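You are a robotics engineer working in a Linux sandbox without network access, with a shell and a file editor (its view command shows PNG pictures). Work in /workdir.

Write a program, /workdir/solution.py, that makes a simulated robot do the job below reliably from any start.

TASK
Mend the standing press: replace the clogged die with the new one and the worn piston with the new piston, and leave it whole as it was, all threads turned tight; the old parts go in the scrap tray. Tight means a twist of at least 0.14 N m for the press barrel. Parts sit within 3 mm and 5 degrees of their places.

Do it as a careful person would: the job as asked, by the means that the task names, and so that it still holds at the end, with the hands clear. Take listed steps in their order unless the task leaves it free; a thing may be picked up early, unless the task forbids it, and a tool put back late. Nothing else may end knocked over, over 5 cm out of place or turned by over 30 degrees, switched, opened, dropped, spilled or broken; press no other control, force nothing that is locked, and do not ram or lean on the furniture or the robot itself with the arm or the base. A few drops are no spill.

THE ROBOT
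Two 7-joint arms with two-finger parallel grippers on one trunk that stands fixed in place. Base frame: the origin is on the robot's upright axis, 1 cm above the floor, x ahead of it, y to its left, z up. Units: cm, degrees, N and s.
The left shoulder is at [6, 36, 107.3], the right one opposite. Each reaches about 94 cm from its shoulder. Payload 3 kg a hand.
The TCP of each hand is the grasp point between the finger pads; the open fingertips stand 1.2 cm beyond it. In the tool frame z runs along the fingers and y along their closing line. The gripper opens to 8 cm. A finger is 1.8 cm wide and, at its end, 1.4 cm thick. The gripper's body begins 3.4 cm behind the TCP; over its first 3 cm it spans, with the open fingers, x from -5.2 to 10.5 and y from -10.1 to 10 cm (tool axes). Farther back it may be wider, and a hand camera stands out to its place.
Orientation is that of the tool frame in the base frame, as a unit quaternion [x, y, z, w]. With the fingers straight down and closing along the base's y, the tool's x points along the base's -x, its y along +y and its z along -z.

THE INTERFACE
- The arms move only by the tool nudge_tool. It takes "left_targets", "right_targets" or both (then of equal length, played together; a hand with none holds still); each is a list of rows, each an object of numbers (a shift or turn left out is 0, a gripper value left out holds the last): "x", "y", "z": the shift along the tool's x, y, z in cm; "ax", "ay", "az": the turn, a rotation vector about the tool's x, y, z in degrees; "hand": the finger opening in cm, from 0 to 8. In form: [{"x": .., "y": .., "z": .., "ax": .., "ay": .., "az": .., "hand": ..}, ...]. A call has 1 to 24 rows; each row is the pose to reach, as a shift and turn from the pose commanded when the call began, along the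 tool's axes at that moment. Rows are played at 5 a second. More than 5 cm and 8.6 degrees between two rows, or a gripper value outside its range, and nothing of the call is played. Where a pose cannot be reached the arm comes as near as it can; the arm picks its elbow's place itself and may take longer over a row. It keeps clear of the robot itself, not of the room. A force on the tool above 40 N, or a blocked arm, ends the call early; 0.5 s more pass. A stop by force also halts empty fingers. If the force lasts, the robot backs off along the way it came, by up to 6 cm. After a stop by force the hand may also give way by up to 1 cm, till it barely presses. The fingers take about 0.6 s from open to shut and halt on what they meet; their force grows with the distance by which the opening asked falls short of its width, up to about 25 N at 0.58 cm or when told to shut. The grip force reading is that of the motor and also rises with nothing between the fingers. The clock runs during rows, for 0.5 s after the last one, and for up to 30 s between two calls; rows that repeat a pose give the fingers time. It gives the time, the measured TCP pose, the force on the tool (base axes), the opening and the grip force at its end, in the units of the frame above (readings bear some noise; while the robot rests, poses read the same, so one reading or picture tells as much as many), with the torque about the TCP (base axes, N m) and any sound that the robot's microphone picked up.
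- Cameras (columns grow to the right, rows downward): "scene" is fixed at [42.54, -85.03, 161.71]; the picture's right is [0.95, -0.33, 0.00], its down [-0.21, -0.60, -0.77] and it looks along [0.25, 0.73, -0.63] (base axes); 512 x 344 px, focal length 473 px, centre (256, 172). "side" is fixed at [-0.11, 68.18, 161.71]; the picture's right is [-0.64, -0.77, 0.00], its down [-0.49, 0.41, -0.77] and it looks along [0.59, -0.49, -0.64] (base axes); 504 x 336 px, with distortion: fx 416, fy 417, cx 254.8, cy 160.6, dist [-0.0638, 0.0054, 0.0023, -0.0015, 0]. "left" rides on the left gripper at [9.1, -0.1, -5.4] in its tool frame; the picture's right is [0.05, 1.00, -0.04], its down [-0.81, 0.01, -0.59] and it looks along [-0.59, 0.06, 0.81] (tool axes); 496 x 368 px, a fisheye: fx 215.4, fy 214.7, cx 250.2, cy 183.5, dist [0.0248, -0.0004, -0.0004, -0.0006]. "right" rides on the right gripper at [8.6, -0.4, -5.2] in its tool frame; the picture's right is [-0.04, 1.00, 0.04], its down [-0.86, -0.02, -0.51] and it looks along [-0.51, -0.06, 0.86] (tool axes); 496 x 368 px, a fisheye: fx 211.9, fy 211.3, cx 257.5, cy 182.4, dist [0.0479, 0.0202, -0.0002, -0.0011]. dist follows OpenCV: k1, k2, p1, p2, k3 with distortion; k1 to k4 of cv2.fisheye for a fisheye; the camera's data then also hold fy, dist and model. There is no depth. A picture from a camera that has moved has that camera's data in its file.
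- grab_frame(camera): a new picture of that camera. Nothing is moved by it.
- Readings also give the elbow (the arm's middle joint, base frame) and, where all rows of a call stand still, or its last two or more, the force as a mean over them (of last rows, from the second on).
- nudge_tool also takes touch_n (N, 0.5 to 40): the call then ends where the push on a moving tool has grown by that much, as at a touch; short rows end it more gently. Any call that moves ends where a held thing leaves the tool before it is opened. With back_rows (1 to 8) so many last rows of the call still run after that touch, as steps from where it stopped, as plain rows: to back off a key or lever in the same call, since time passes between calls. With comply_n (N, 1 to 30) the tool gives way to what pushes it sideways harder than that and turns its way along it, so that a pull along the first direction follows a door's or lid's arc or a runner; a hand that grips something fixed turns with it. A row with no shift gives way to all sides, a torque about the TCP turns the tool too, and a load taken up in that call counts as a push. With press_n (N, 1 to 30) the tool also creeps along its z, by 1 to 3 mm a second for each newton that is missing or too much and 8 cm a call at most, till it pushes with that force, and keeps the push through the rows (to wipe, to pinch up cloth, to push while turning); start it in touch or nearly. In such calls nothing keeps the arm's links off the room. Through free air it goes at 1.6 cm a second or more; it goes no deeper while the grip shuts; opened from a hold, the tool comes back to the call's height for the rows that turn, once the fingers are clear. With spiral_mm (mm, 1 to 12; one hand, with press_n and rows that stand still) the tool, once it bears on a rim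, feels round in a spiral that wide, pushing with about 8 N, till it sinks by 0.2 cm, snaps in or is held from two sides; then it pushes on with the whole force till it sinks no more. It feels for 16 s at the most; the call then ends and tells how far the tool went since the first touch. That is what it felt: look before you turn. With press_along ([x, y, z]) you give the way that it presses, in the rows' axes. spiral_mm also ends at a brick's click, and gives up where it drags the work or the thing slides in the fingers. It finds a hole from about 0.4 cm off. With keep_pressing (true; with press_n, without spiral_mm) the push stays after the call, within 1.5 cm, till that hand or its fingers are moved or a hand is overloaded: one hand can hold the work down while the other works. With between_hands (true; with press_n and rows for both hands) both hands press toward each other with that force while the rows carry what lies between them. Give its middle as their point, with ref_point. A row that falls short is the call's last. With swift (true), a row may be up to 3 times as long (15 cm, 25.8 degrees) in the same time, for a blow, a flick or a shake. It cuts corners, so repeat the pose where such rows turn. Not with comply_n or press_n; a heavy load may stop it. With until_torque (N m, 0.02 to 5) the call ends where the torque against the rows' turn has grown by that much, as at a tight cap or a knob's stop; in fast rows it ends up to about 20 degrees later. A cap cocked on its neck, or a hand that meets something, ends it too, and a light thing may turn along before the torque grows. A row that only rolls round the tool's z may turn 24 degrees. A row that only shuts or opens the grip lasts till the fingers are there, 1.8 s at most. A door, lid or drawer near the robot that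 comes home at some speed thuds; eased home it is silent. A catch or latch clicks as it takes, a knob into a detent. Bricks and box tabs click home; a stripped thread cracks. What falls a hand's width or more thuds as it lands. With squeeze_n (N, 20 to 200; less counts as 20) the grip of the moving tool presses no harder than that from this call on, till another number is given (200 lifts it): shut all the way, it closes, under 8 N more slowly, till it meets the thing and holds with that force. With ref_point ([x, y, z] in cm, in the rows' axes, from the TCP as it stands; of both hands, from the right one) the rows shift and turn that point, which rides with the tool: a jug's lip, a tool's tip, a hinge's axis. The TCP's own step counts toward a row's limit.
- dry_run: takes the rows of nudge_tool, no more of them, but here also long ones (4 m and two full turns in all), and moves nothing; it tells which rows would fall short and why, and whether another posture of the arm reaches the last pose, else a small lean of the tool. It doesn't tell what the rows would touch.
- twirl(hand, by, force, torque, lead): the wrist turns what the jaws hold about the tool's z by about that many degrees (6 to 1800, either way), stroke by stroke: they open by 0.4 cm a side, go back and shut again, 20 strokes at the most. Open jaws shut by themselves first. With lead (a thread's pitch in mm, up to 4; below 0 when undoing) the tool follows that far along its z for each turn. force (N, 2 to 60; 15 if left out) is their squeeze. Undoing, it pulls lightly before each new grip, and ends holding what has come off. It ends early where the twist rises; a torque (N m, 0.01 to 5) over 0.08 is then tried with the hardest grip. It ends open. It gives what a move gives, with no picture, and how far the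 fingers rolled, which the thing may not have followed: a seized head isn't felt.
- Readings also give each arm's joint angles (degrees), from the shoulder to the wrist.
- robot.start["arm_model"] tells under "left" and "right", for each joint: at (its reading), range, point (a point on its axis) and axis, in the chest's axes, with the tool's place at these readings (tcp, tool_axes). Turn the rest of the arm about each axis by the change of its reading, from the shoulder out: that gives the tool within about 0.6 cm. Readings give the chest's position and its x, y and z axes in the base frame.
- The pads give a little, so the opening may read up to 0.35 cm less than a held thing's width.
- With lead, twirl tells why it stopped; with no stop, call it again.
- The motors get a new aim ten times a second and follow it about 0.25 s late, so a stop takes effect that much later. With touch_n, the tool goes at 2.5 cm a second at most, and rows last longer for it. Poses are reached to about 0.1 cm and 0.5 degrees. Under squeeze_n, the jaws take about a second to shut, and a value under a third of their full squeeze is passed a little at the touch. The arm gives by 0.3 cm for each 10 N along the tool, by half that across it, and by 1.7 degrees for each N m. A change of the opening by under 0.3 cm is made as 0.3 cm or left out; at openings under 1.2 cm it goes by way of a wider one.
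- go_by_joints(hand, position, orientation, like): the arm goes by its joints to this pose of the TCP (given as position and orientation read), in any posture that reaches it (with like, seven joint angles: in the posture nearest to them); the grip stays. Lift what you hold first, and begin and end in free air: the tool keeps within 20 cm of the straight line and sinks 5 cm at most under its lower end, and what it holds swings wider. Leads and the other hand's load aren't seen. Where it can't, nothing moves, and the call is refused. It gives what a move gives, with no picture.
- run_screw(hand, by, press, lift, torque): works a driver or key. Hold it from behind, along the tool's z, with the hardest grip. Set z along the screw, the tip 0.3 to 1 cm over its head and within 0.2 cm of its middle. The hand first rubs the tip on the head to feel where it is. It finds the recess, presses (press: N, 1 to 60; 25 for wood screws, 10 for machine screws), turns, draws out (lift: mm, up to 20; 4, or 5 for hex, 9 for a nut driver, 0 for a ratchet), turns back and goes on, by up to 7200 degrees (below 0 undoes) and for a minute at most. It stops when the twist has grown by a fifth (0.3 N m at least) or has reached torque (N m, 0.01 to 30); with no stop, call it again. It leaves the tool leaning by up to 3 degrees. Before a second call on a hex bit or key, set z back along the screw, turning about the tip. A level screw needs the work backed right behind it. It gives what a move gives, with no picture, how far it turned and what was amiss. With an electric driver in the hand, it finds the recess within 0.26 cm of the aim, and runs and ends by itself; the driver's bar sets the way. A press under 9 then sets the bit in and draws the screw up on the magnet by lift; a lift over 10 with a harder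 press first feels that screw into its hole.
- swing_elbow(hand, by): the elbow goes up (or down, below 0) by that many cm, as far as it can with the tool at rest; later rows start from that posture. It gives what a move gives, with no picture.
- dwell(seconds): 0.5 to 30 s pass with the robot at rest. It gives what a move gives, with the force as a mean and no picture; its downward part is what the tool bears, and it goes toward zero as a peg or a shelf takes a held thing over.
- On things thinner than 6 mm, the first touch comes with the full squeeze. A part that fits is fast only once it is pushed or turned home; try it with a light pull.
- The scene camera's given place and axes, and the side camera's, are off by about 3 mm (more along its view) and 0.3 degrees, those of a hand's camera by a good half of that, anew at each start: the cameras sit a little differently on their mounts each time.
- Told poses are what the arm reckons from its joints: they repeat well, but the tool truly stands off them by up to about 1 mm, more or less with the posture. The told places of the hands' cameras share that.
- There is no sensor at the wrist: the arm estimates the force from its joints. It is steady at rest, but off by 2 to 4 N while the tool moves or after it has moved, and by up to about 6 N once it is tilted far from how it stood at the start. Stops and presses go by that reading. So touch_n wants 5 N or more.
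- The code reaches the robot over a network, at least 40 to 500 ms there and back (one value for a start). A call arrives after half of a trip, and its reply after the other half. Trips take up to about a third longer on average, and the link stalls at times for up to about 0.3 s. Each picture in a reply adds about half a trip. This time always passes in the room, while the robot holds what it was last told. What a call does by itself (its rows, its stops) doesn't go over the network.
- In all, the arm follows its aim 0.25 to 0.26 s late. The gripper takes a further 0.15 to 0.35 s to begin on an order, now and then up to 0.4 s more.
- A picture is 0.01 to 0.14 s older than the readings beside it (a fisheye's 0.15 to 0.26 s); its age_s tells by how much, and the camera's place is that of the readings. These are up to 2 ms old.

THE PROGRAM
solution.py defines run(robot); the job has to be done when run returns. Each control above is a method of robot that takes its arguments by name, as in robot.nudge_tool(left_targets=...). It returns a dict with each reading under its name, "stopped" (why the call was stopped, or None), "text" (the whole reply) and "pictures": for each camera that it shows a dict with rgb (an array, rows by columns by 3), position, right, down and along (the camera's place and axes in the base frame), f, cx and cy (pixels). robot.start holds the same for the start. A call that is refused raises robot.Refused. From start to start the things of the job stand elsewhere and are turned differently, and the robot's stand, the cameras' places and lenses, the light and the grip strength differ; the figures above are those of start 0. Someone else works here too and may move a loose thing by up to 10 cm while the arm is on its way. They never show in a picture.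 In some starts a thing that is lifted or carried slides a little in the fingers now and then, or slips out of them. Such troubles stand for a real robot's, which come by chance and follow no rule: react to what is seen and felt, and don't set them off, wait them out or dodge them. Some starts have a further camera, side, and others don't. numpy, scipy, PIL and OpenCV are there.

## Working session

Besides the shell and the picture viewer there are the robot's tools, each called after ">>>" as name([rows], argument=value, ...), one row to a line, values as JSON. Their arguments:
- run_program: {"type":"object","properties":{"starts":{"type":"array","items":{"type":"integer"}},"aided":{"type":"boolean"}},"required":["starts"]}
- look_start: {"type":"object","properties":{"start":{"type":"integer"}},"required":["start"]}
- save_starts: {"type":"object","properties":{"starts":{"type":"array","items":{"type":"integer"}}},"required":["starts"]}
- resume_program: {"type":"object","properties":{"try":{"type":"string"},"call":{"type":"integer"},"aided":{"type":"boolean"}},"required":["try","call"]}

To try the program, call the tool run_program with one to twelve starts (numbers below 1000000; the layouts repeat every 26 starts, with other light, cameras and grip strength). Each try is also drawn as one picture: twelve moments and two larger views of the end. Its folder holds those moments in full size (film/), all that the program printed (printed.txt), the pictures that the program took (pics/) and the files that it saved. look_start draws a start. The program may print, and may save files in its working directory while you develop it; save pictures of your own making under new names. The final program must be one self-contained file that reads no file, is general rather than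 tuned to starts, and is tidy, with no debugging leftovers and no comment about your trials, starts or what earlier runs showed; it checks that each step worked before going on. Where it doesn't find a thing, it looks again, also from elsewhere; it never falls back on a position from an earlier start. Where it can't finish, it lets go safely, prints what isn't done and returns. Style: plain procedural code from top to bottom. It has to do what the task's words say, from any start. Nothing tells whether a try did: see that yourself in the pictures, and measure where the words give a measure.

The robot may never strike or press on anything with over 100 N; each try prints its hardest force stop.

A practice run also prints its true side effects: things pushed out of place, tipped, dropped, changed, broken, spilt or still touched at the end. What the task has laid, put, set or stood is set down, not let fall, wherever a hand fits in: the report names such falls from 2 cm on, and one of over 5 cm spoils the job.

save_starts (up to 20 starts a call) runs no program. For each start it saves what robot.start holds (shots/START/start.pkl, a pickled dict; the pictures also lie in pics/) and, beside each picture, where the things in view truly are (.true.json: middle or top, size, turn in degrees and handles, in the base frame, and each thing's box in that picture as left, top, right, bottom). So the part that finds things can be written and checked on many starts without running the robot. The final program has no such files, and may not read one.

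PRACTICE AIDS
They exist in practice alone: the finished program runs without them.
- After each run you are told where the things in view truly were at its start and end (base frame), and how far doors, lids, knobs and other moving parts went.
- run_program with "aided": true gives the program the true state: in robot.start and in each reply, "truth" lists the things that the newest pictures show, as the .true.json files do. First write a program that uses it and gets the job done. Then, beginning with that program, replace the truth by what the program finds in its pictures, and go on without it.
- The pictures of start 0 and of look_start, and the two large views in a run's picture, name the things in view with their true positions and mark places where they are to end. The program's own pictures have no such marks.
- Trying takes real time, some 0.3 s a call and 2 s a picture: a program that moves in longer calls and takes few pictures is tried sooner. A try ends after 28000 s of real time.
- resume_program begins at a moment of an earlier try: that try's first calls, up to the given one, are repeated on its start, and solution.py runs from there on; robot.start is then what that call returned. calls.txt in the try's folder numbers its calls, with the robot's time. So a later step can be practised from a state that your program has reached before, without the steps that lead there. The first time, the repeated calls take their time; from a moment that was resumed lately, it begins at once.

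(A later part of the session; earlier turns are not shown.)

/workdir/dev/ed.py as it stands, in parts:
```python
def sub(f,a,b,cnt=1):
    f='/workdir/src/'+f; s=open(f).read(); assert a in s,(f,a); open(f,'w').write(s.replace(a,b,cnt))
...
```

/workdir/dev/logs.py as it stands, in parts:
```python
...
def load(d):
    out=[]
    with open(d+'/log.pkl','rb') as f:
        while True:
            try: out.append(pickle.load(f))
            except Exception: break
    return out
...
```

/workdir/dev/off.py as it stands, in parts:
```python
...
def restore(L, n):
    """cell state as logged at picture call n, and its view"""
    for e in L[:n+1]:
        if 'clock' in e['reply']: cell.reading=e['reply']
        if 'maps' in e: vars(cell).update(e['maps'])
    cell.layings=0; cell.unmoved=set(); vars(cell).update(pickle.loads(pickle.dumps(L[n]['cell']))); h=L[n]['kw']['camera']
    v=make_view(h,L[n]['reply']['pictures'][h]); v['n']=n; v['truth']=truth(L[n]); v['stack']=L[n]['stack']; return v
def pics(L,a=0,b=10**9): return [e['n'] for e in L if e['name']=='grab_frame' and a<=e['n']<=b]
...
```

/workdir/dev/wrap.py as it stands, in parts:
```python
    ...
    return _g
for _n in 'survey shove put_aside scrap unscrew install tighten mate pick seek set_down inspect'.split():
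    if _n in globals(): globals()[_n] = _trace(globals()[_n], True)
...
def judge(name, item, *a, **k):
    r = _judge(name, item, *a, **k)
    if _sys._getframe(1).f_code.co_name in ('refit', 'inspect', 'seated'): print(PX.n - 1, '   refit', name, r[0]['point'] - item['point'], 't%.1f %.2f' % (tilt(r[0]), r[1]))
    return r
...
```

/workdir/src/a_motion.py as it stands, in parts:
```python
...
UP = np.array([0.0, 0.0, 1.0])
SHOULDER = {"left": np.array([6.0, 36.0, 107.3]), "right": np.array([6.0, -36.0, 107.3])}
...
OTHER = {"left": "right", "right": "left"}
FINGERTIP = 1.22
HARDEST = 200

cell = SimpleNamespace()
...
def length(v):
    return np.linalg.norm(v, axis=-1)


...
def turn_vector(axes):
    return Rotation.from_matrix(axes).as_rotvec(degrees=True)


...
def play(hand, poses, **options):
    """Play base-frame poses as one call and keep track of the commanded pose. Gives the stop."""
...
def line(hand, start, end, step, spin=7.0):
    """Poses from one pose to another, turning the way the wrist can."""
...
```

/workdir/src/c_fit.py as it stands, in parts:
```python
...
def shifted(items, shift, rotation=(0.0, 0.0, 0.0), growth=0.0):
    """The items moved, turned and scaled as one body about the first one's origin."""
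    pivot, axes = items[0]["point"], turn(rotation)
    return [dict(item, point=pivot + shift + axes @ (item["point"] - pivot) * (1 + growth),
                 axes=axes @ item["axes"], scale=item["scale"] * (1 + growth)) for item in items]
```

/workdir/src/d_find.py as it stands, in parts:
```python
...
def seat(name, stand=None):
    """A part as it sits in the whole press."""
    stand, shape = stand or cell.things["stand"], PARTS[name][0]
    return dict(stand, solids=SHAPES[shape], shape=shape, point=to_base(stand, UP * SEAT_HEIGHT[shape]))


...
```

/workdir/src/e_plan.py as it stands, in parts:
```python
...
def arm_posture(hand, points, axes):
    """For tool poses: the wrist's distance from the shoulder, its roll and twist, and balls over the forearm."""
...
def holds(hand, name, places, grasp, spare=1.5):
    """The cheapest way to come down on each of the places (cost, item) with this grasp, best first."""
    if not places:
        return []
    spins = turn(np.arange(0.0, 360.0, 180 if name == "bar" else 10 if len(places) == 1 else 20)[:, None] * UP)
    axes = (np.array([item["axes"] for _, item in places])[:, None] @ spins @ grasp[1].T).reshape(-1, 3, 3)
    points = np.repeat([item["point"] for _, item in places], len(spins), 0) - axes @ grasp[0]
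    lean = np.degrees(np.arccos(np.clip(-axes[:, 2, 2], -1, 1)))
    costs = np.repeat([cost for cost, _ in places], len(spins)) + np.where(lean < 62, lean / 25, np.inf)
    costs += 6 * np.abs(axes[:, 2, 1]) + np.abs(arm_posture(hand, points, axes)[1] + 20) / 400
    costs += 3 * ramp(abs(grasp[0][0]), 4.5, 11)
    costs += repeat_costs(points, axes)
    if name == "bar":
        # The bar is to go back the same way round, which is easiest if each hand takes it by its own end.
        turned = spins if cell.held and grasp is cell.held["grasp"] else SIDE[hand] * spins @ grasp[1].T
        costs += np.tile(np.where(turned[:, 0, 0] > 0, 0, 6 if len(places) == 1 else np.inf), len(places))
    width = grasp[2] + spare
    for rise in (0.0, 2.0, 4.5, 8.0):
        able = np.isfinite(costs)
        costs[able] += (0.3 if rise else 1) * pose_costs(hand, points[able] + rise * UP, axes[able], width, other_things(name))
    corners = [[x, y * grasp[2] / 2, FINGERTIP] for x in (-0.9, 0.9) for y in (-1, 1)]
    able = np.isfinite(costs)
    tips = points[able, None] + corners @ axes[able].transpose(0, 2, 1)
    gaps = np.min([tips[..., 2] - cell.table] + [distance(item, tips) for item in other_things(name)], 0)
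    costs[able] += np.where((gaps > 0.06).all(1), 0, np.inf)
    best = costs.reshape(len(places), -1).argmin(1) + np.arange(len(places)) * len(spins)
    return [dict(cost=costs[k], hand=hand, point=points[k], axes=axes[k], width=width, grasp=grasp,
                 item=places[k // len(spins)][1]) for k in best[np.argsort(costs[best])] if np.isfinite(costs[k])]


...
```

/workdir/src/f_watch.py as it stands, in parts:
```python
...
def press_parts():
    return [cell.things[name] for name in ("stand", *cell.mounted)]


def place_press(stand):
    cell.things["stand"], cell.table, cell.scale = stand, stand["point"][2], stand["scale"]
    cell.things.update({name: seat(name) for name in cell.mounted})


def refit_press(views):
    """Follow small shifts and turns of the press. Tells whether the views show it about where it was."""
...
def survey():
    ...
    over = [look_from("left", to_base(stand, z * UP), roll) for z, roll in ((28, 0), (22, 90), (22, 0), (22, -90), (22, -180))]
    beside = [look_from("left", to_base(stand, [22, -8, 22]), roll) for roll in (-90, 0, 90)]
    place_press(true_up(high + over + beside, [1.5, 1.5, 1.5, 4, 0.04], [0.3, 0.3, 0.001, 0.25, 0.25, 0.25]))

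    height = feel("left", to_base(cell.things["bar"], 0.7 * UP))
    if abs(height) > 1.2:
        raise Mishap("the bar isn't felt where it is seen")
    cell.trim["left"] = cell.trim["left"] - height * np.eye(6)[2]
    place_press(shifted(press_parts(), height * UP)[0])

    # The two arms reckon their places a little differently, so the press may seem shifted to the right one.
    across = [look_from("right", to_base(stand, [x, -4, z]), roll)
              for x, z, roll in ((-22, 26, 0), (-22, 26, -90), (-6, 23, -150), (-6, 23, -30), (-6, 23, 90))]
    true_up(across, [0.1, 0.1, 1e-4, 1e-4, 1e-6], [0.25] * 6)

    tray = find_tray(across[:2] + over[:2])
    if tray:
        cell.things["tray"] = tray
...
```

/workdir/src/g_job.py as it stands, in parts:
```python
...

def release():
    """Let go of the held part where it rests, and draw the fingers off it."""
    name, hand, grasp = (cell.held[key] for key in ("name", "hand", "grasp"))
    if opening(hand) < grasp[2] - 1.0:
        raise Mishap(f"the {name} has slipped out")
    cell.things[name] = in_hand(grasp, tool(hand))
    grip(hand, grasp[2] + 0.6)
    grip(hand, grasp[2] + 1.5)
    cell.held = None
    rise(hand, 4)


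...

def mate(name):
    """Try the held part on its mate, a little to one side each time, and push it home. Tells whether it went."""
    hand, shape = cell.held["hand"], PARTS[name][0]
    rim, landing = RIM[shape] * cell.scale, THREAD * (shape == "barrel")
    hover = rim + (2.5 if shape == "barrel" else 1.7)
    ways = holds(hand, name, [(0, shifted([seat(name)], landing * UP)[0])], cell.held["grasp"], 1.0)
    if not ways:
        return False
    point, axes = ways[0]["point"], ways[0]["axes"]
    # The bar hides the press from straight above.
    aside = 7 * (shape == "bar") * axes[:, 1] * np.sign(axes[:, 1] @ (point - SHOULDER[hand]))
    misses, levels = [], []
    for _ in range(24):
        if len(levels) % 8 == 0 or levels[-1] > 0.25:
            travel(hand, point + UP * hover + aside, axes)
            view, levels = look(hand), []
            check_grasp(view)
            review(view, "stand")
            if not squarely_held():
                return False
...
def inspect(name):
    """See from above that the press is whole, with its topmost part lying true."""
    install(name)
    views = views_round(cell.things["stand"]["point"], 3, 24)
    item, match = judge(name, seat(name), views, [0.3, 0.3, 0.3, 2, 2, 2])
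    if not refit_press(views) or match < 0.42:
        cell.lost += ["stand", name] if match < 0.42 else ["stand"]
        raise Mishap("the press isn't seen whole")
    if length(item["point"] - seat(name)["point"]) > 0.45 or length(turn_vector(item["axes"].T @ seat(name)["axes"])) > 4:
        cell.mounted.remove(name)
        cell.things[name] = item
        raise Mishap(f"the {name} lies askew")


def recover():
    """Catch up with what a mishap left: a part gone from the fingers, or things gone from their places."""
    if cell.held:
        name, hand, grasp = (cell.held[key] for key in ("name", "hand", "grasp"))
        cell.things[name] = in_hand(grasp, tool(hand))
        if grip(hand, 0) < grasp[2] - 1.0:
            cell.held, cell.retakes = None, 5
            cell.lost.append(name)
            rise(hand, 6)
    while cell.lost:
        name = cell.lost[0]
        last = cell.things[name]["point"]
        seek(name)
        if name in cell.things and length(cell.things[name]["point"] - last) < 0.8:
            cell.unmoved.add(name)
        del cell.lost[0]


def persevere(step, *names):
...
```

>>> run_program(starts=[286,287,288,289,291,292,293,294,295,296,297,298])

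```text
start 286: the program ran to its end; ended at 1013 s after 568 calls; force stops 0; side effects: none; picture: runs/036_start286/film.png
truly, at the start (base frame, cm): press stand middle [66.0, 9.6, 80.5], turned -87.0 degrees; new die middle [80.2, 30.3, 74.9], turned -109.0 degrees; new piston middle [67.2, 27.4, 76.4], turned -162.0 degrees; press bar middle [66.0, 9.6, 86.7], turned -87.0 degrees; press barrel middle [66.0, 9.6, 80.8], turned -87.0 degrees; worn piston middle [66.0, 9.6, 82.7], turned -87.0 degrees; scrap tray top [71.0, -13.9, 73.5], turned -90.0 degrees; scrap tray middle [71.0, -13.9, 74.6], turned -90.0 degrees; spares block middle [76.3, 32.0, 74.4], turned -88.0 degrees; folded red t-shirt middle [68.3, 54.2, 76.2], turned -84.0 degrees; folded white t-shirt middle [68.0, 54.6, 74.1], turned -87.0 degrees; square tray middle [73.0, -36.6, 74.4], turned -85.0 degrees; metal ring mould middle [90.2, -20.0, 74.0], turned -152.0 degrees; metal ring mould middle [77.0, 6.4, 74.0], turned -95.0 degrees
truly, at the end (base frame, cm): press stand middle [66.0, 9.8, 80.5], turned -88.0 degrees; new die middle [66.0, 9.8, 78.6], turned -127.0 degrees; new piston middle [66.1, 9.8, 82.7], turned -150.0 degrees; press bar middle [66.1, 9.7, 86.7], turned -88.0 degrees; press barrel middle [66.0, 9.8, 80.8], turned -124.0 degrees; clogged die middle [75.3, -14.0, 74.2], turned -120.0 degrees; worn piston middle [67.7, -11.2, 76.9], turned -100.0 degrees; scrap tray top [71.0, -13.9, 73.5], turned -90.0 degrees; folded red t-shirt middle [68.3, 54.2, 76.2], turned -84.0 degrees; folded white t-shirt middle [68.0, 54.6, 74.1], turned -87.0 degrees; square tray middle [73.0, -36.6, 74.4], turned -85.0 degrees
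The barrel is tight: it held against 0.21 N m.
The press is mended.

start 287: the program ran to its end; ended at 1176 s after 614 calls; force stops 0; side effects: none; picture: runs/036_start287/film.png
truly, at the start (base frame, cm): press stand middle [72.2, 3.9, 81.6], turned -110.0 degrees; new die middle [81.9, 26.1, 74.5], turned -169.0 degrees; new piston middle [82.2, 32.2, 77.3], turned -56.0 degrees; press bar middle [72.2, 3.9, 88.1], turned -110.0 degrees; press barrel middle [72.2, 3.9, 81.9], turned -110.0 degrees; worn piston middle [72.2, 3.9, 83.8], turned -110.0 degrees; scrap tray top [71.7, -19.9, 74.1], turned -112.0 degrees; spares block middle [70.6, 27.9, 75.2], turned -84.0 degrees; folded red t-shirt middle [73.2, 49.0, 76.9], turned -88.0 degrees; folded white t-shirt middle [72.9, 49.3, 74.8], turned -90.0 degrees; scrap tray middle [71.7, -19.9, 75.1], turned -112.0 degrees
truly, at the end (base frame, cm): press stand middle [72.4, 4.0, 81.6], turned -110.0 degrees; new die middle [72.4, 4.0, 79.5], turned 126.0 degrees; new piston middle [72.4, 4.1, 83.8], turned -86.0 degrees; press bar middle [72.5, 4.1, 88.1], turned -110.0 degrees; press barrel middle [72.4, 4.0, 81.9], turned -72.0 degrees; clogged die middle [75.1, -21.2, 74.8], turned -148.0 degrees; worn piston middle [69.8, -16.7, 77.7], turned -127.0 degrees; scrap tray top [71.7, -19.9, 74.1], turned -112.0 degrees; folded red t-shirt middle [73.2, 49.0, 76.9], turned -88.0 degrees; square tray middle [71.9, -45.1, 75.1], turned -87.0 degrees; folded white t-shirt middle [72.9, 49.3, 74.8], turned -90.0 degrees; spares block middle [70.6, 27.9, 75.2], turned -84.0 degrees
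install new die: the left hand stopped on its way (stopped in row 6 (left hand): the held thing left the tool; the commanded pose is now the measured one)
The barrel is tight: it held against 0.31 N m.
install bar: lifting the bar was stopped (stopped in row 7 (left hand): the held thing left the tool; the commanded pose is now the measured one)
The press is mended.

start 288: the program ran to its end; ended at 1506 s after 843 calls; force stops 0; side effects: none; picture: runs/036_start288/film.png
truly, at the start (base frame, cm): press stand middle [62.3, 14.1, 81.8], turned -68.0 degrees; new die middle [65.5, 36.5, 76.0], turned 169.0 degrees; new piston middle [76.2, 41.7, 75.5], turned 92.0 degrees; press bar middle [62.3, 14.1, 88.1], turned -68.0 degrees; press barrel middle [62.3, 14.1, 82.1], turned -68.0 degrees; worn piston middle [62.3, 14.1, 83.9], turned -68.0 degrees; scrap tray top [82.2, -4.7, 74.5], turned -92.0 degrees; spares block middle [68.5, 35.2, 75.5], turned -90.0 degrees; folded red t-shirt middle [61.5, 59.8, 77.2], turned -77.0 degrees; folded white t-shirt middle [61.1, 60.1, 75.1], turned -79.0 degrees
truly, at the end (base frame, cm): press stand middle [62.4, 14.2, 81.8], turned -68.0 degrees; new die middle [62.4, 14.2, 79.8], turned 90.0 degrees; new piston middle [62.5, 14.2, 83.9], turned 72.0 degrees; press bar middle [62.5, 14.2, 88.1], turned -68.0 degrees; press barrel middle [62.4, 14.2, 82.0], turned 21.0 degrees; clogged die middle [78.5, -2.5, 75.2], turned -120.0 degrees; worn piston middle [81.8, -8.3, 78.0], turned -90.0 degrees; scrap tray top [82.2, -4.7, 74.5], turned -92.0 degrees; folded red t-shirt middle [61.5, 59.8, 77.2], turned -77.0 degrees; folded white t-shirt middle [61.1, 60.1, 75.1], turned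 -79.0 degrees; spares block middle [68.5, 35.2, 75.5], turned -90.0 degrees
scrap clogged die: the right hand stopped on its way (stopped in row 4 (right hand): the held thing left the tool; the commanded pose is now the measured one)
The barrel is tight: it held against 0.29 N m.
install new piston: the wrist can't get to the new piston that way
install new piston: the wrist can't get to the new piston that way
install new piston: the left hand stopped on its way (stopped in row 4 (left hand): the held thing left the tool; the commanded pose is now the measured one)
The press is mended.

start 289: the program ran to its end; ended at 982 s after 570 calls; force stops 0; side effects: none; picture: runs/036_start289/film.png
truly, at the start (base frame, cm): press stand middle [61.8, 12.0, 82.0], turned -89.0 degrees; new die middle [76.3, 37.9, 76.6], turned -23.0 degrees; new piston middle [69.0, 33.1, 78.1], turned 79.0 degrees; press bar middle [61.8, 12.0, 87.9], turned -89.0 degrees; press barrel middle [61.8, 12.0, 82.3], turned 129.0 degrees; worn piston middle [61.8, 12.0, 84.0], turned -89.0 degrees; scrap tray top [73.9, -9.1, 75.2], turned -89.0 degrees; spares block middle [73.3, 37.1, 76.1], turned -70.0 degrees; folded red t-shirt middle [65.9, 56.1, 77.9], turned -82.0 degrees; folded white t-shirt middle [65.6, 56.5, 75.9], turned -85.0 degrees; scrap tray middle [73.9, -9.1, 76.2], turned -89.0 degrees; metal ring mould middle [76.2, 8.6, 75.9], turned -93.0 degrees
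truly, at the end (base frame, cm): press stand middle [62.2, 12.0, 82.0], turned -100.0 degrees; new die middle [62.1, 12.0, 80.1], turned -53.0 degrees; new piston middle [62.2, 11.9, 84.0], turned 49.0 degrees; press bar middle [62.2, 12.0, 87.9], turned -100.0 degrees; press barrel middle [62.2, 12.0, 82.2], turned 10.0 degrees; clogged die middle [73.9, -6.2, 75.9], turned -50.0 degrees; worn piston middle [71.4, -11.8, 78.5], turned -110.0 degrees; scrap tray top [73.9, -9.1, 75.2], turned -89.0 degrees; folded red t-shirt middle [65.9, 56.1, 77.9], turned -82.0 degrees; folded white t-shirt middle [65.6, 56.5, 75.9], turned -85.0 degrees; spares block middle [73.3, 37.1, 76.1], turned -70.0 degrees; square tray middle [74.3, -35.5, 76.1], turned -84.0 degrees
The barrel is tight: it held against 0.20 N m.
The press is mended.

start 291: the program ran to its end; ended at 1154 s after 696 calls; force stops 0; side effects: none; picture: runs/036_start291/film.png
truly, at the start (base frame, cm): press stand middle [66.4, -9.2, 81.6], turned -92.0 degrees; new die middle [74.5, 12.0, 76.0], turned -143.0 degrees; new piston middle [79.0, 16.6, 77.5], turned -170.0 degrees; press bar middle [66.4, -9.2, 87.6], turned -92.0 degrees; press barrel middle [66.4, -9.2, 81.8], turned -92.0 degrees; worn piston middle [66.4, -9.2, 83.6], turned -92.0 degrees; scrap tray top [76.9, -32.6, 74.6], turned -89.0 degrees; spares block middle [72.4, 14.5, 75.5], turned -95.0 degrees; folded red t-shirt middle [77.2, 35.4, 77.3], turned -96.0 degrees; folded white t-shirt middle [77.0, 35.8, 75.2], turned -99.0 degrees
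truly, at the end (base frame, cm): press stand middle [66.5, -9.1, 81.6], turned -108.0 degrees; new piston middle [66.5, -9.2, 83.6], turned 172.0 degrees; press bar middle [60.1, 6.0, 74.9], turned -97.0 degrees; press barrel middle [66.5, -9.1, 81.8], turned -90.0 degrees; clogged die middle [73.6, -32.6, 75.3], turned -142.0 degrees; worn piston middle [80.2, -29.0, 77.9], turned -120.0 degrees; scrap tray top [76.9, -32.6, 74.6], turned -89.0 degrees; square tray middle [62.3, -54.3, 75.6], turned -98.0 degrees; folded red t-shirt middle [77.2, 35.4, 77.3], turned -96.0 degrees
the left hand stopped on its way (the arm fell short)
install bar: the left hand stopped on its way (the arm fell short)
install bar: the left hand stopped on its way (the arm fell short)
install bar: the left hand stopped on its way (the arm fell short)
install bar: the left hand stopped on its way (the arm fell short)
install bar: the left hand stopped on its way (the arm fell short)
install bar: the left hand stopped on its way (the arm fell short)
install bar: the left hand stopped on its way (the arm fell short)
install bar: the left hand stopped on its way (the arm fell short)
install bar: the left hand stopped on its way (the arm fell short)
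install bar: the left hand stopped on its way (the arm fell short)
install bar: the left hand stopped on its way (the arm fell short)
install bar: the left hand stopped on its way (the arm fell short)
install bar: the left hand stopped on its way (the arm fell short)
install bar: the left hand stopped on its way (the arm fell short)
install bar: the left hand stopped on its way (the arm fell short)
install bar: the left hand stopped on its way (the arm fell short)
install bar: the left hand stopped on its way (the arm fell short)
install bar: the left hand stopped on its way (the arm fell short)
install bar: the left hand stopped on its way (the arm fell short)
install bar: the left hand stopped on its way (the arm fell short)
install bar: the left hand stopped on its way (the arm fell short)
install bar: the left hand stopped on its way (the arm fell short)
install bar: the left hand stopped on its way (the arm fell short)
install bar: the left hand stopped on its way (the arm fell short)
install bar: the left hand stopped on its way (the arm fell short)
install bar: the left hand stopped on its way (the arm fell short)
install bar: the left hand stopped on its way (the arm fell short)
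install bar: the left hand stopped on its way (the arm fell short)
install bar: the left hand stopped on its way (the arm fell short)
install bar: the left hand stopped on its way (the arm fell short)
install bar: the left hand stopped on its way (the arm fell short)
install bar: the left hand stopped on its way (the arm fell short)
install bar: the left hand stopped on its way (the arm fell short)
install bar: the left hand stopped on its way (the arm fell short)
install bar: the left hand stopped on its way (the arm fell short)
Stopped, as too many tries. Not done: install bar, inspect bar, scrap worn piston, scrap clogged die

start 292: the program ran to its end; ended at 1114 s after 570 calls; force stops 0; side effects: none; picture: runs/036_start292/film.png
truly, at the start (base frame, cm): press stand middle [60.8, 7.2, 80.8], turned -75.0 degrees; new die middle [66.6, 32.0, 75.3], turned 127.0 degrees; new piston middle [71.5, 35.0, 78.0], turned -1.0 degrees; press bar middle [60.8, 7.2, 86.9], turned -75.0 degrees; press barrel middle [60.8, 7.2, 81.3], turned -97.0 degrees; worn piston middle [60.8, 7.2, 82.9], turned -75.0 degrees; scrap tray top [78.5, -10.2, 73.9], turned -63.0 degrees; spares block middle [67.9, 35.2, 74.8], turned -74.0 degrees; folded red t-shirt middle [62.4, 53.8, 76.6], turned -79.0 degrees; scrap tray middle [78.5, -10.2, 75.0], turned -63.0 degrees; folded white t-shirt middle [62.0, 54.1, 74.5], turned -82.0 degrees
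truly, at the end (base frame, cm): press stand middle [60.7, 7.3, 80.8], turned -75.0 degrees; new die middle [60.8, 7.3, 78.9], turned -158.0 degrees; new piston middle [60.8, 7.3, 82.9], turned -26.0 degrees; press bar middle [60.8, 7.3, 86.9], turned -75.0 degrees; press barrel middle [60.7, 7.3, 81.1], turned 106.0 degrees; clogged die middle [77.2, -7.5, 74.6], turned -10.0 degrees; worn piston middle [76.9, -14.0, 77.3], turned -90.0 degrees; scrap tray top [78.5, -10.2, 73.9], turned -63.0 degrees; folded red t-shirt middle [62.4, 53.8, 76.6], turned -79.0 degrees; folded white t-shirt middle [62.0, 54.1, 74.5], turned -82.0 degrees; spares block middle [67.9, 35.2, 74.8], turned -74.0 degrees; square tray middle [75.4, -39.2, 74.8], turned -78.0 degrees
The barrel is tight: it held against 0.26 N m.
The press is mended.

start 293: the program ran to its end; ended at 1020 s after 533 calls; force stops 0; side effects: none; picture: runs/036_start293/film.png
truly, at the start (base frame, cm): press stand middle [64.0, 0.6, 81.2], turned -96.0 degrees; new die middle [72.9, 17.8, 74.4], turned 34.0 degrees; new piston middle [71.1, 26.4, 77.1], turned 135.0 degrees; press bar middle [64.0, 0.6, 87.3], turned -96.0 degrees; press barrel middle [64.0, 0.6, 81.5], turned -96.0 degrees; worn piston middle [64.0, 0.6, 83.3], turned -96.0 degrees; scrap tray top [68.5, -22.6, 74.2], turned -96.0 degrees; scrap tray middle [68.5, -22.6, 75.3], turned -96.0 degrees; folded red t-shirt middle [74.4, 46.7, 76.9], turned -91.0 degrees; folded white t-shirt middle [74.1, 47.1, 74.8], turned -94.0 degrees; spares block middle [81.3, 21.7, 75.1], turned -50.0 degrees; square tray middle [68.1, -44.0, 75.1], turned -92.0 degrees
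truly, at the end (base frame, cm): press stand middle [64.2, 0.6, 81.2], turned -97.0 degrees; new die middle [64.2, 0.6, 79.2], turned 97.0 degrees; new piston middle [64.2, 0.6, 83.3], turned 118.0 degrees; press bar middle [64.3, 0.6, 87.3], turned -97.0 degrees; press barrel middle [64.2, 0.6, 81.4], turned -95.0 degrees; clogged die middle [70.8, -22.6, 74.9], turned 173.0 degrees; worn piston middle [65.9, -21.2, 77.6], turned -110.0 degrees; scrap tray top [68.5, -22.6, 74.2], turned -96.0 degrees; square tray middle [68.1, -44.0, 75.1], turned -92.0 degrees; folded red t-shirt middle [74.4, 46.7, 76.9], turned -91.0 degrees; folded white t-shirt middle [74.1, 47.1, 74.8], turned -94.0 degrees
The barrel is tight: it held against 0.24 N m.
The press is mended.

start 294: the program ran to its end; ended at 1031 s after 583 calls; force stops 0; side effects: none; picture: runs/036_start294/film.png
truly, at the start (base frame, cm): press stand middle [68.7, 16.4, 81.6], turned -85.0 degrees; new die middle [71.1, 35.2, 76.2], turned -42.0 degrees; new piston middle [65.5, 40.1, 77.7], turned -17.0 degrees; press bar middle [68.7, 16.4, 87.6], turned -85.0 degrees; press barrel middle [68.7, 16.4, 81.9], turned -85.0 degrees; worn piston middle [68.7, 16.4, 83.7], turned -85.0 degrees; scrap tray top [79.9, -7.3, 74.9], turned -89.0 degrees; spares block middle [71.4, 39.0, 75.7], turned -98.0 degrees; folded red t-shirt middle [64.4, 59.6, 77.5], turned -78.0 degrees; folded white t-shirt middle [64.0, 59.9, 75.5], turned -81.0 degrees
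truly, at the end (base frame, cm): press stand middle [69.3, 16.6, 81.6], turned -98.0 degrees; new die middle [69.3, 16.6, 79.8], turned -10.0 degrees; new piston middle [69.2, 16.7, 83.7], turned -25.0 degrees; press bar middle [69.3, 16.7, 87.6], turned -98.0 degrees; press barrel middle [69.3, 16.6, 81.9], turned -151.0 degrees; clogged die middle [77.8, -9.3, 75.5], turned 178.0 degrees; worn piston middle [75.4, -4.5, 78.1], turned -70.0 degrees; scrap tray top [79.9, -7.3, 74.9], turned -89.0 degrees; folded red t-shirt middle [64.4, 59.6, 77.5], turned -78.0 degrees; folded white t-shirt middle [64.0, 59.9, 75.5], turned -81.0 degrees; spares block middle [71.4, 39.0, 75.7], turned -98.0 degrees
The barrel is tight: it held against 0.34 N m.
The press is mended.

start 295: the program ran to its end; ended at 1009 s after 593 calls; force stops 0; side effects: none; picture: runs/036_start295/film.png
truly, at the start (base frame, cm): press stand middle [66.5, -0.9, 81.5], turned -107.0 degrees; new die middle [76.3, 25.4, 74.0], turned 68.0 degrees; new piston middle [86.1, 24.4, 78.3], turned 81.0 degrees; press bar middle [66.5, -0.9, 88.4], turned -107.0 degrees; press barrel middle [66.5, -0.9, 81.8], turned -107.0 degrees; worn piston middle [66.5, -0.9, 83.9], turned -107.0 degrees; scrap tray top [67.6, -26.0, 73.6], turned -103.0 degrees; scrap tray middle [67.6, -26.0, 74.5], turned -103.0 degrees; square tray middle [60.1, -47.7, 74.5], turned -110.0 degrees; metal ring mould middle [81.2, -35.8, 74.2], turned 152.0 degrees; metal ring mould middle [76.5, -6.9, 74.2], turned -112.0 degrees
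truly, at the end (base frame, cm): press stand middle [66.5, -1.0, 81.5], turned -107.0 degrees; new die middle [66.5, -0.9, 79.3], turned 61.0 degrees; new piston middle [66.5, -1.0, 83.9], turned -6.0 degrees; press bar middle [66.5, -1.0, 88.4], turned -107.0 degrees; press barrel middle [66.5, -1.0, 81.8], turned 43.0 degrees; clogged die middle [70.7, -26.7, 74.3], turned -160.0 degrees; worn piston middle [64.6, -23.2, 77.4], turned -120.0 degrees; scrap tray top [67.6, -26.0, 73.6], turned -103.0 degrees; square tray middle [60.1, -47.7, 74.5], turned -110.0 degrees; scrap tray middle [67.6, -26.0, 74.5], turned -103.0 degrees
The barrel is tight: it held against 0.26 N m.
The press is mended.

start 296: the program ran to its end; ended at 1076 s after 641 calls; force stops 0; side effects: none; picture: runs/036_start296/film.png
truly, at the start (base frame, cm): press stand middle [69.0, 19.7, 81.2], turned -85.0 degrees; new die middle [69.1, 41.0, 75.2], turned -151.0 degrees; new piston middle [78.9, 45.5, 74.6], turned 95.0 degrees; press bar middle [69.0, 19.7, 87.9], turned -85.0 degrees; press barrel middle [69.0, 19.7, 81.5], turned -85.0 degrees; worn piston middle [69.0, 19.7, 83.5], turned -85.0 degrees; scrap tray top [80.3, -2.3, 73.6], turned -67.0 degrees
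truly, at the end (base frame, cm): press stand middle [69.1, 19.8, 81.2], turned -85.0 degrees; new die middle [69.1, 19.8, 79.1], turned -106.0 degrees; new piston middle [69.1, 19.9, 83.5], turned 62.0 degrees; press bar middle [69.2, 19.9, 87.9], turned -85.0 degrees; press barrel middle [69.1, 19.8, 81.5], turned -73.0 degrees; clogged die middle [78.3, -1.9, 74.3], turned -51.0 degrees; worn piston middle [82.9, 1.7, 77.2], turned -59.0 degrees; scrap tray top [80.3, -2.3, 73.6], turned -67.0 degrees; folded red t-shirt middle [61.5, 63.9, 76.3], turned -75.0 degrees; folded white t-shirt middle [61.2, 64.2, 74.2], turned -77.0 degrees; spares block middle [70.3, 43.5, 74.6], turned -85.0 degrees
The barrel is tight: it held against 0.24 N m.
The press is mended.

start 297: the program ran to its end; ended at 942 s after 557 calls; force stops 0; side effects: none; picture: runs/036_start297/film.png
truly, at the start (base frame, cm): press stand middle [71.3, 9.1, 81.4], turned -83.0 degrees; new die middle [78.9, 29.8, 75.2], turned 17.0 degrees; new piston middle [70.5, 36.8, 78.2], turned 48.0 degrees; press bar middle [71.3, 9.1, 88.1], turned -83.0 degrees; press barrel middle [71.3, 9.1, 81.7], turned -83.0 degrees; worn piston middle [71.3, 9.1, 83.7], turned -83.0 degrees; scrap tray top [88.2, -7.0, 73.6], turned -78.0 degrees; square tray middle [80.1, -33.9, 74.5], turned -81.0 degrees
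truly, at the end (base frame, cm): press stand middle [71.4, 9.3, 81.4], turned -83.0 degrees; new die middle [71.5, 9.3, 79.2], turned 44.0 degrees; new piston middle [71.4, 9.3, 83.7], turned 35.0 degrees; press bar middle [71.5, 9.2, 88.1], turned -83.0 degrees; press barrel middle [71.4, 9.3, 81.6], turned 53.0 degrees; clogged die middle [85.4, -7.5, 74.3], turned -119.0 degrees; worn piston middle [89.4, -9.7, 77.3], turned -90.0 degrees; scrap tray top [88.2, -7.0, 73.6], turned -78.0 degrees; folded red t-shirt middle [69.4, 56.4, 76.3], turned -80.0 degrees; folded white t-shirt middle [69.1, 56.7, 74.2], turned -83.0 degrees; spares block middle [74.4, 34.9, 74.7], turned -80.0 degrees
The barrel is tight: it held against 0.28 N m.
The press is mended.

start 298: the program ran to its end; ended at 1046 s after 565 calls; force stops 0; side effects: none; picture: runs/036_start298/film.png
truly, at the start (base frame, cm): press stand middle [63.5, 0.9, 81.2], turned -90.0 degrees; new die middle [66.1, 18.5, 73.9], turned 27.0 degrees; new piston middle [74.9, 29.2, 78.1], turned -160.0 degrees; press bar middle [63.5, 0.9, 87.9], turned -90.0 degrees; press barrel middle [63.5, 0.9, 81.5], turned -90.0 degrees; worn piston middle [63.5, 0.9, 83.5], turned -90.0 degrees; scrap tray top [73.1, -23.0, 73.5], turned -93.0 degrees; spares block middle [72.2, 26.7, 74.6], turned -78.0 degrees; scrap tray middle [73.1, -23.0, 74.6], turned -93.0 degrees; folded red t-shirt middle [66.7, 46.6, 76.2], turned -85.0 degrees; folded white t-shirt middle [66.4, 47.0, 74.2], turned -87.0 degrees
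truly, at the end (base frame, cm): press stand middle [63.5, 1.0, 81.2], turned -90.0 degrees; new die middle [63.5, 1.0, 79.1], turned 87.0 degrees; new piston middle [63.6, 1.0, 83.5], turned 169.0 degrees; press bar middle [63.6, 1.0, 87.9], turned -90.0 degrees; press barrel middle [63.5, 1.0, 81.5], turned -50.0 degrees; clogged die middle [73.1, -19.7, 74.3], turned -60.0 degrees; worn piston middle [75.6, -25.5, 77.2], turned -120.0 degrees; scrap tray top [73.1, -23.0, 73.5], turned -93.0 degrees; folded red t-shirt middle [66.7, 46.6, 76.2], turned -85.0 degrees; folded white t-shirt middle [66.4, 47.0, 74.2], turned -87.0 degrees; square tray middle [70.4, -45.8, 74.5], turned -83.0 degrees
The barrel is tight: it held against 0.25 N m.
The press is mended.
```

```bash
cd /workdir && cp solution.py dev/final_036.py; for d in runs/036_*; do echo "== $d"; cut -c1-150 $d/printed.txt | uniq -c | head -12; done
```

```text
== runs/036_start286
      1 The barrel is tight: it held against 0.21 N m.
      1 The press is mended.
== runs/036_start287
      1 install new die: the left hand stopped on its way (stopped in row 6 (left hand): the held thing left the tool; the commanded pose is now the measured 
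      1 The barrel is tight: it held against 0.31 N m.
      1 install bar: lifting the bar was stopped (stopped in row 7 (left hand): the held thing left the tool; the commanded pose is now the measured one)
      1 The press is mended.
== runs/036_start288
      1 scrap clogged die: the right hand stopped on its way (stopped in row 4 (right hand): the held thing left the tool; the commanded pose is now the measu
      1 The barrel is tight: it held against 0.29 N m.
      2 install new piston: the wrist can't get to the new piston that way
      1 install new piston: the left hand stopped on its way (stopped in row 4 (left hand): the held thing left the tool; the commanded pose is now the measur
      1 The press is mended.
== runs/036_start289
      1 The barrel is tight: it held against 0.20 N m.
      1 The press is mended.
== runs/036_start291
      1 The barrel is tight: it held against 0.39 N m.
     40 install bar: the left hand stopped on its way (the arm fell short)
      1 Stopped, as too many tries. Not done: install bar, inspect bar, scrap worn piston, scrap clogged die
== runs/036_start292
      1 The barrel is tight: it held against 0.26 N m.
      1 The press is mended.
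== runs/036_start293
      1 The barrel is tight: it held against 0.24 N m.
      1 The press is mended.
== runs/036_start294
      1 The barrel is tight: it held against 0.34 N m.
      1 The press is mended.
== runs/036_start295
      1 The barrel is tight: it held against 0.26 N m.
      1 The press is mended.
== runs/036_start296
      1 The barrel is tight: it held against 0.24 N m.
      1 The press is mended.
== runs/036_start297
      1 The barrel is tight: it held against 0.28 N m.
      1 The press is mended.
== runs/036_start298
      1 The barrel is tight: it held against 0.25 N m.
      1 The press is mended.
```

View /workdir/runs/036_start291/film.png

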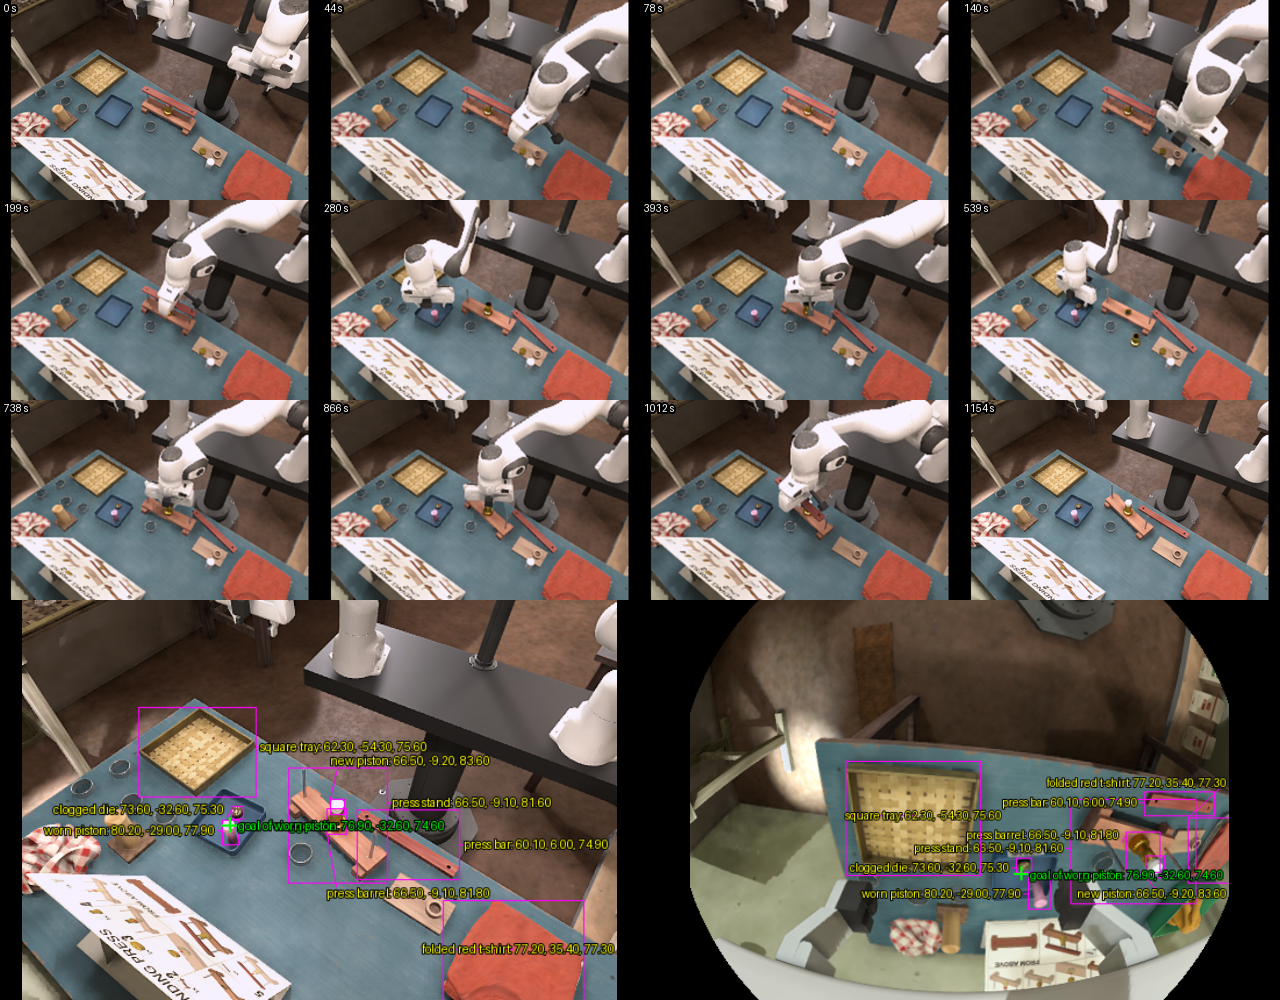

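```bash
cd /workdir; ls runs/036_start291; ls runs/036_start291/pics | tail -12; grep -n grab_frame runs/036_start291/calls.txt | tail -8; sed -n '505,560p' runs/036_start291/calls.txt | tr '\n' ';'
```

```text
calls.txt
film
film.png
pics
printed.txt
solution.py
539_left.json
539_left.png
545_left.json
545_left.png
568_left.json
568_left.png
573_left.json
573_left.png
743_left.json
743_left.png
751_left.json
751_left.png
470:470 847.2 s grab_frame
483:483 876.1 s grab_frame
488:488 884.6 s grab_frame
494:494 894.1 s grab_frame
516:516 942.0 s grab_frame
521:521 950.7 s grab_frame
687:687 1135.8 s grab_frame
695:695 1149.7 s grab_frame
505 918.5 s nudge_tool;506 920.5 s nudge_tool;507 923.8 s nudge_tool;508 925.3 s nudge_tool;509 928.0 s nudge_tool;510 931.2 s nudge_tool;511 932.7 s nudge_tool;512 934.5 s nudge_tool;513 939.2 s nudge_tool;514 940.5 s nudge_tool;515 941.8 s dwell;516 942.0 s grab_frame;517 943.3 s nudge_tool;518 947.2 s nudge_tool;519 949.3 s nudge_tool;520 950.5 s dwell;521 950.7 s grab_frame;522 953.0 s nudge_tool;523 955.5 s nudge_tool;524 958.2 s nudge_tool;525 959.5 s nudge_tool;526 960.6 s nudge_tool;527 961.5 s nudge_tool;528 962.5 s nudge_tool;529 963.5 s nudge_tool;530 964.7 s nudge_tool;531 965.6 s nudge_tool;532 966.6 s nudge_tool;533 967.7 s nudge_tool;534 968.8 s nudge_tool;535 969.8 s nudge_tool;536 970.7 s nudge_tool;537 971.6 s nudge_tool;538 972.8 s nudge_tool;539 973.7 s nudge_tool;540 974.6 s nudge_tool;541 975.6 s nudge_tool;542 976.7 s nudge_tool;543 977.8 s nudge_tool;544 978.8 s nudge_tool;545 980.1 s nudge_tool;546 981.2 s nudge_tool;547 982.4 s nudge_tool;548 983.3 s nudge_tool;549 984.4 s nudge_tool;550 985.6 s nudge_tool;551 986.5 s nudge_tool;552 987.5 s nudge_tool;553 988.4 s nudge_tool;554 989.5 s nudge_tool;555 990.5 s nudge_tool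;556 991.7 s nudge_tool;557 992.8 s nudge_tool;558 993.9 s nudge_tool;559 995.1 s nudge_tool;560 996.0 s nudge_tool;
```

```bash
cd /workdir && python - <<'E'
exec(open('/workdir/dev/ed.py').read())
sub('g_job.py','''    # The bar hides the press from straight above.
    aside = 7 * (shape == "bar") * axes[:, 1] * np.sign(axes[:, 1] @ (point - SHOULDER[hand]))
''','''    # The bar hides the press from straight above. It is held aside, away from the table's edge if the arm reaches there.
    asides = (shape == "bar") * np.outer([7, 5.5, -7], axes[:, 1] * np.sign(axes[:, 1] @ (point - SHOULDER[hand])))
    aside = asides[np.argmax(arm_posture(hand, point + UP * hover + asides, np.array([axes] * 3))[0] < 71.2)]
''')
sub('g_job.py','''def mate(name):''','''def turn_back(hand):
    """By the seated bar, turn the loose press back if it has followed the barrel."""
    stand, (point, axes) = cell.things["stand"], cell.aim[hand]
    change = cell.home["axes"] @ stand["axes"].T
    if length(turn_vector(change)) > 2.5:
        goal = cell.home["point"] + change @ (point - stand["point"]), change @ axes
        play(hand, line(hand, (point, axes), goal, 0.2, 2.0)[:24])
        place_press(cell.home)


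def mate(name):''')
sub('g_job.py','''< 0.22:
            release()
            return True
''','''< 0.22:
            if name == "bar":
                turn_back(hand)
            release()
            return True
''')
sub('g_job.py','''    item, match = judge(name, seat(name), views, [0.3, 0.3, 0.3, 2, 2, 2])
    if not refit_press(views) or match < 0.42:
''','''    in_place = refit_press(views)
    item, match = judge(name, seat(name), views, [0.3, 0.3, 0.3, 2, 2, 2])
    if not in_place or match < 0.42:
''')
sub('g_job.py','''            cell.unmoved.add(name)
''','''            cell.unmoved.add(name)
        if length(cell.things["stand"]["point"] - cell.home["point"]) > 2:
            cell.home = cell.things["stand"]
''')
sub('f_watch.py','''    place_press(shifted(press_parts(), height * UP)[0])
''','''    cell.home = shifted(press_parts(), height * UP)[0]
    place_press(cell.home)
''')
E
grep -n "71\.2\|70\.8" src/*.py | cut -c1-140; grep -l "locate stand" runs/0*/out.txt | head -20
python - <<'E'
exec(open('dev/off.py').read())
# reach of the pose from which the press is seen past the held bar, for the stand turned either way
seen=set()
for d in sorted(glob.glob('runs/02[5-9]_*')+glob.glob('runs/030_*'),reverse=True):
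    k=int(d.split('start')[1])%26
    if k in seen: continue
    L=load(d); ns=[n for n in pics(L) if L[n]['stack'][:2]==['install','mate'] and L[n]['cell']['held']['name']=='bar']
    if not ns: continue
    seen.add(k); out=[]
    for t in (0,-20,10):
        restore(L,ns[0]); cell.tried=[]; h=cell.held['hand']; place_press(shifted([cell.things['stand']],0,UP*t)[0])
        w=holds(h,'bar',[(0,seat('bar'))],cell.held['grasp'],1.0)
        if not w: out.append('none'); continue
        p,A=w[0]['point'],w[0]['axes']; a=np.outer([7,5.5,-7],A[:,1]*np.sign(A[:,1]@(p-SHOULDER[h])))
        out.append(int(np.argmax(arm_posture(h,p+UP*3.6+a,np.array([A]*3))[0]<71.2)))
    print(k,h[0],out,end=' | ')
E
```

```text
src/e_plan.py:38:    strain = ramp(stretch, 68.5, 71.2) + 10 * ramp(np.abs(twist), 20, 110) ** 2
src/e_plan.py:40:    costs = np.where((stretch < 71.2) & (roll > -200) & (roll < 110) & (roll - twist < 122), strain, np.inf)
src/e_plan.py:262:    return [hand for hand in SIDE if arm_posture(hand, point, np.array([facing(0)] * 2))[0].max() < 70.8]
src/g_job.py:419:    aside = asides[np.argmax(arm_posture(hand, point + UP * hover + asides, np.array([axes] * 3))[0] < 71.2)]
runs/015_start3/out.txt
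runs/015_start6/out.txt
runs/016_start22/out.txt
runs/016_start3/out.txt
runs/016_start6/out.txt
runs/022_start63/out.txt
runs/023_start209/out.txt
4 l [0, 0, 0] | 25 l [0, 0, 0] | 24 l [0, 0, 0] | 23 l [0, 0, 0] | 22 l [1, 2, 0] | 20 l [0, 0, 0] | 19 l [0, 0, 0] | 18 l [0, 0, 0] | 17 l [0, 0, 0] | 16 l [0, 0, 0] | 6 l [0, 0, 0] | 15 l [0, 0, 0] | 14 l [0, 0, 0] | 13 l [0, 0, 0] | 12 l [0, 0, 0] | 11 l [0, 0, 0] | 10 l [0, 0, 0] | 9 l [0, 0, 0] | 8 l [0, 0, 0] | 7 l [0, 0, 0] | 5 l [1, 2, 0] | 3 l [0, 0, 0] | 1 l [2, 1, 2] | 0 l [0, 0, 0] | 21 l [0, 2, 0] | 2 l [0, 0, 0] | 
```

```bash
cd /workdir && python - <<'E'
exec(open('/workdir/dev/ed.py').read())
sub('a_motion.py','FINGERTIP = 1.22\n','WRIST_REACH = 71.2\nFINGERTIP = 1.22\n')
sub('e_plan.py','68.5, 71.2)','68.5, WRIST_REACH)')
sub('e_plan.py','stretch < 71.2','stretch < WRIST_REACH')
sub('e_plan.py','.max() < 70.8','.max() < WRIST_REACH - 0.4')
sub('g_job.py','[0] < 71.2)','[0] < WRIST_REACH)')
E
sed -i "s/'survey shove put_aside/'survey turn_back shove put_aside/" dev/wrap.py; sh mk.sh
```

```text
(no output)
```

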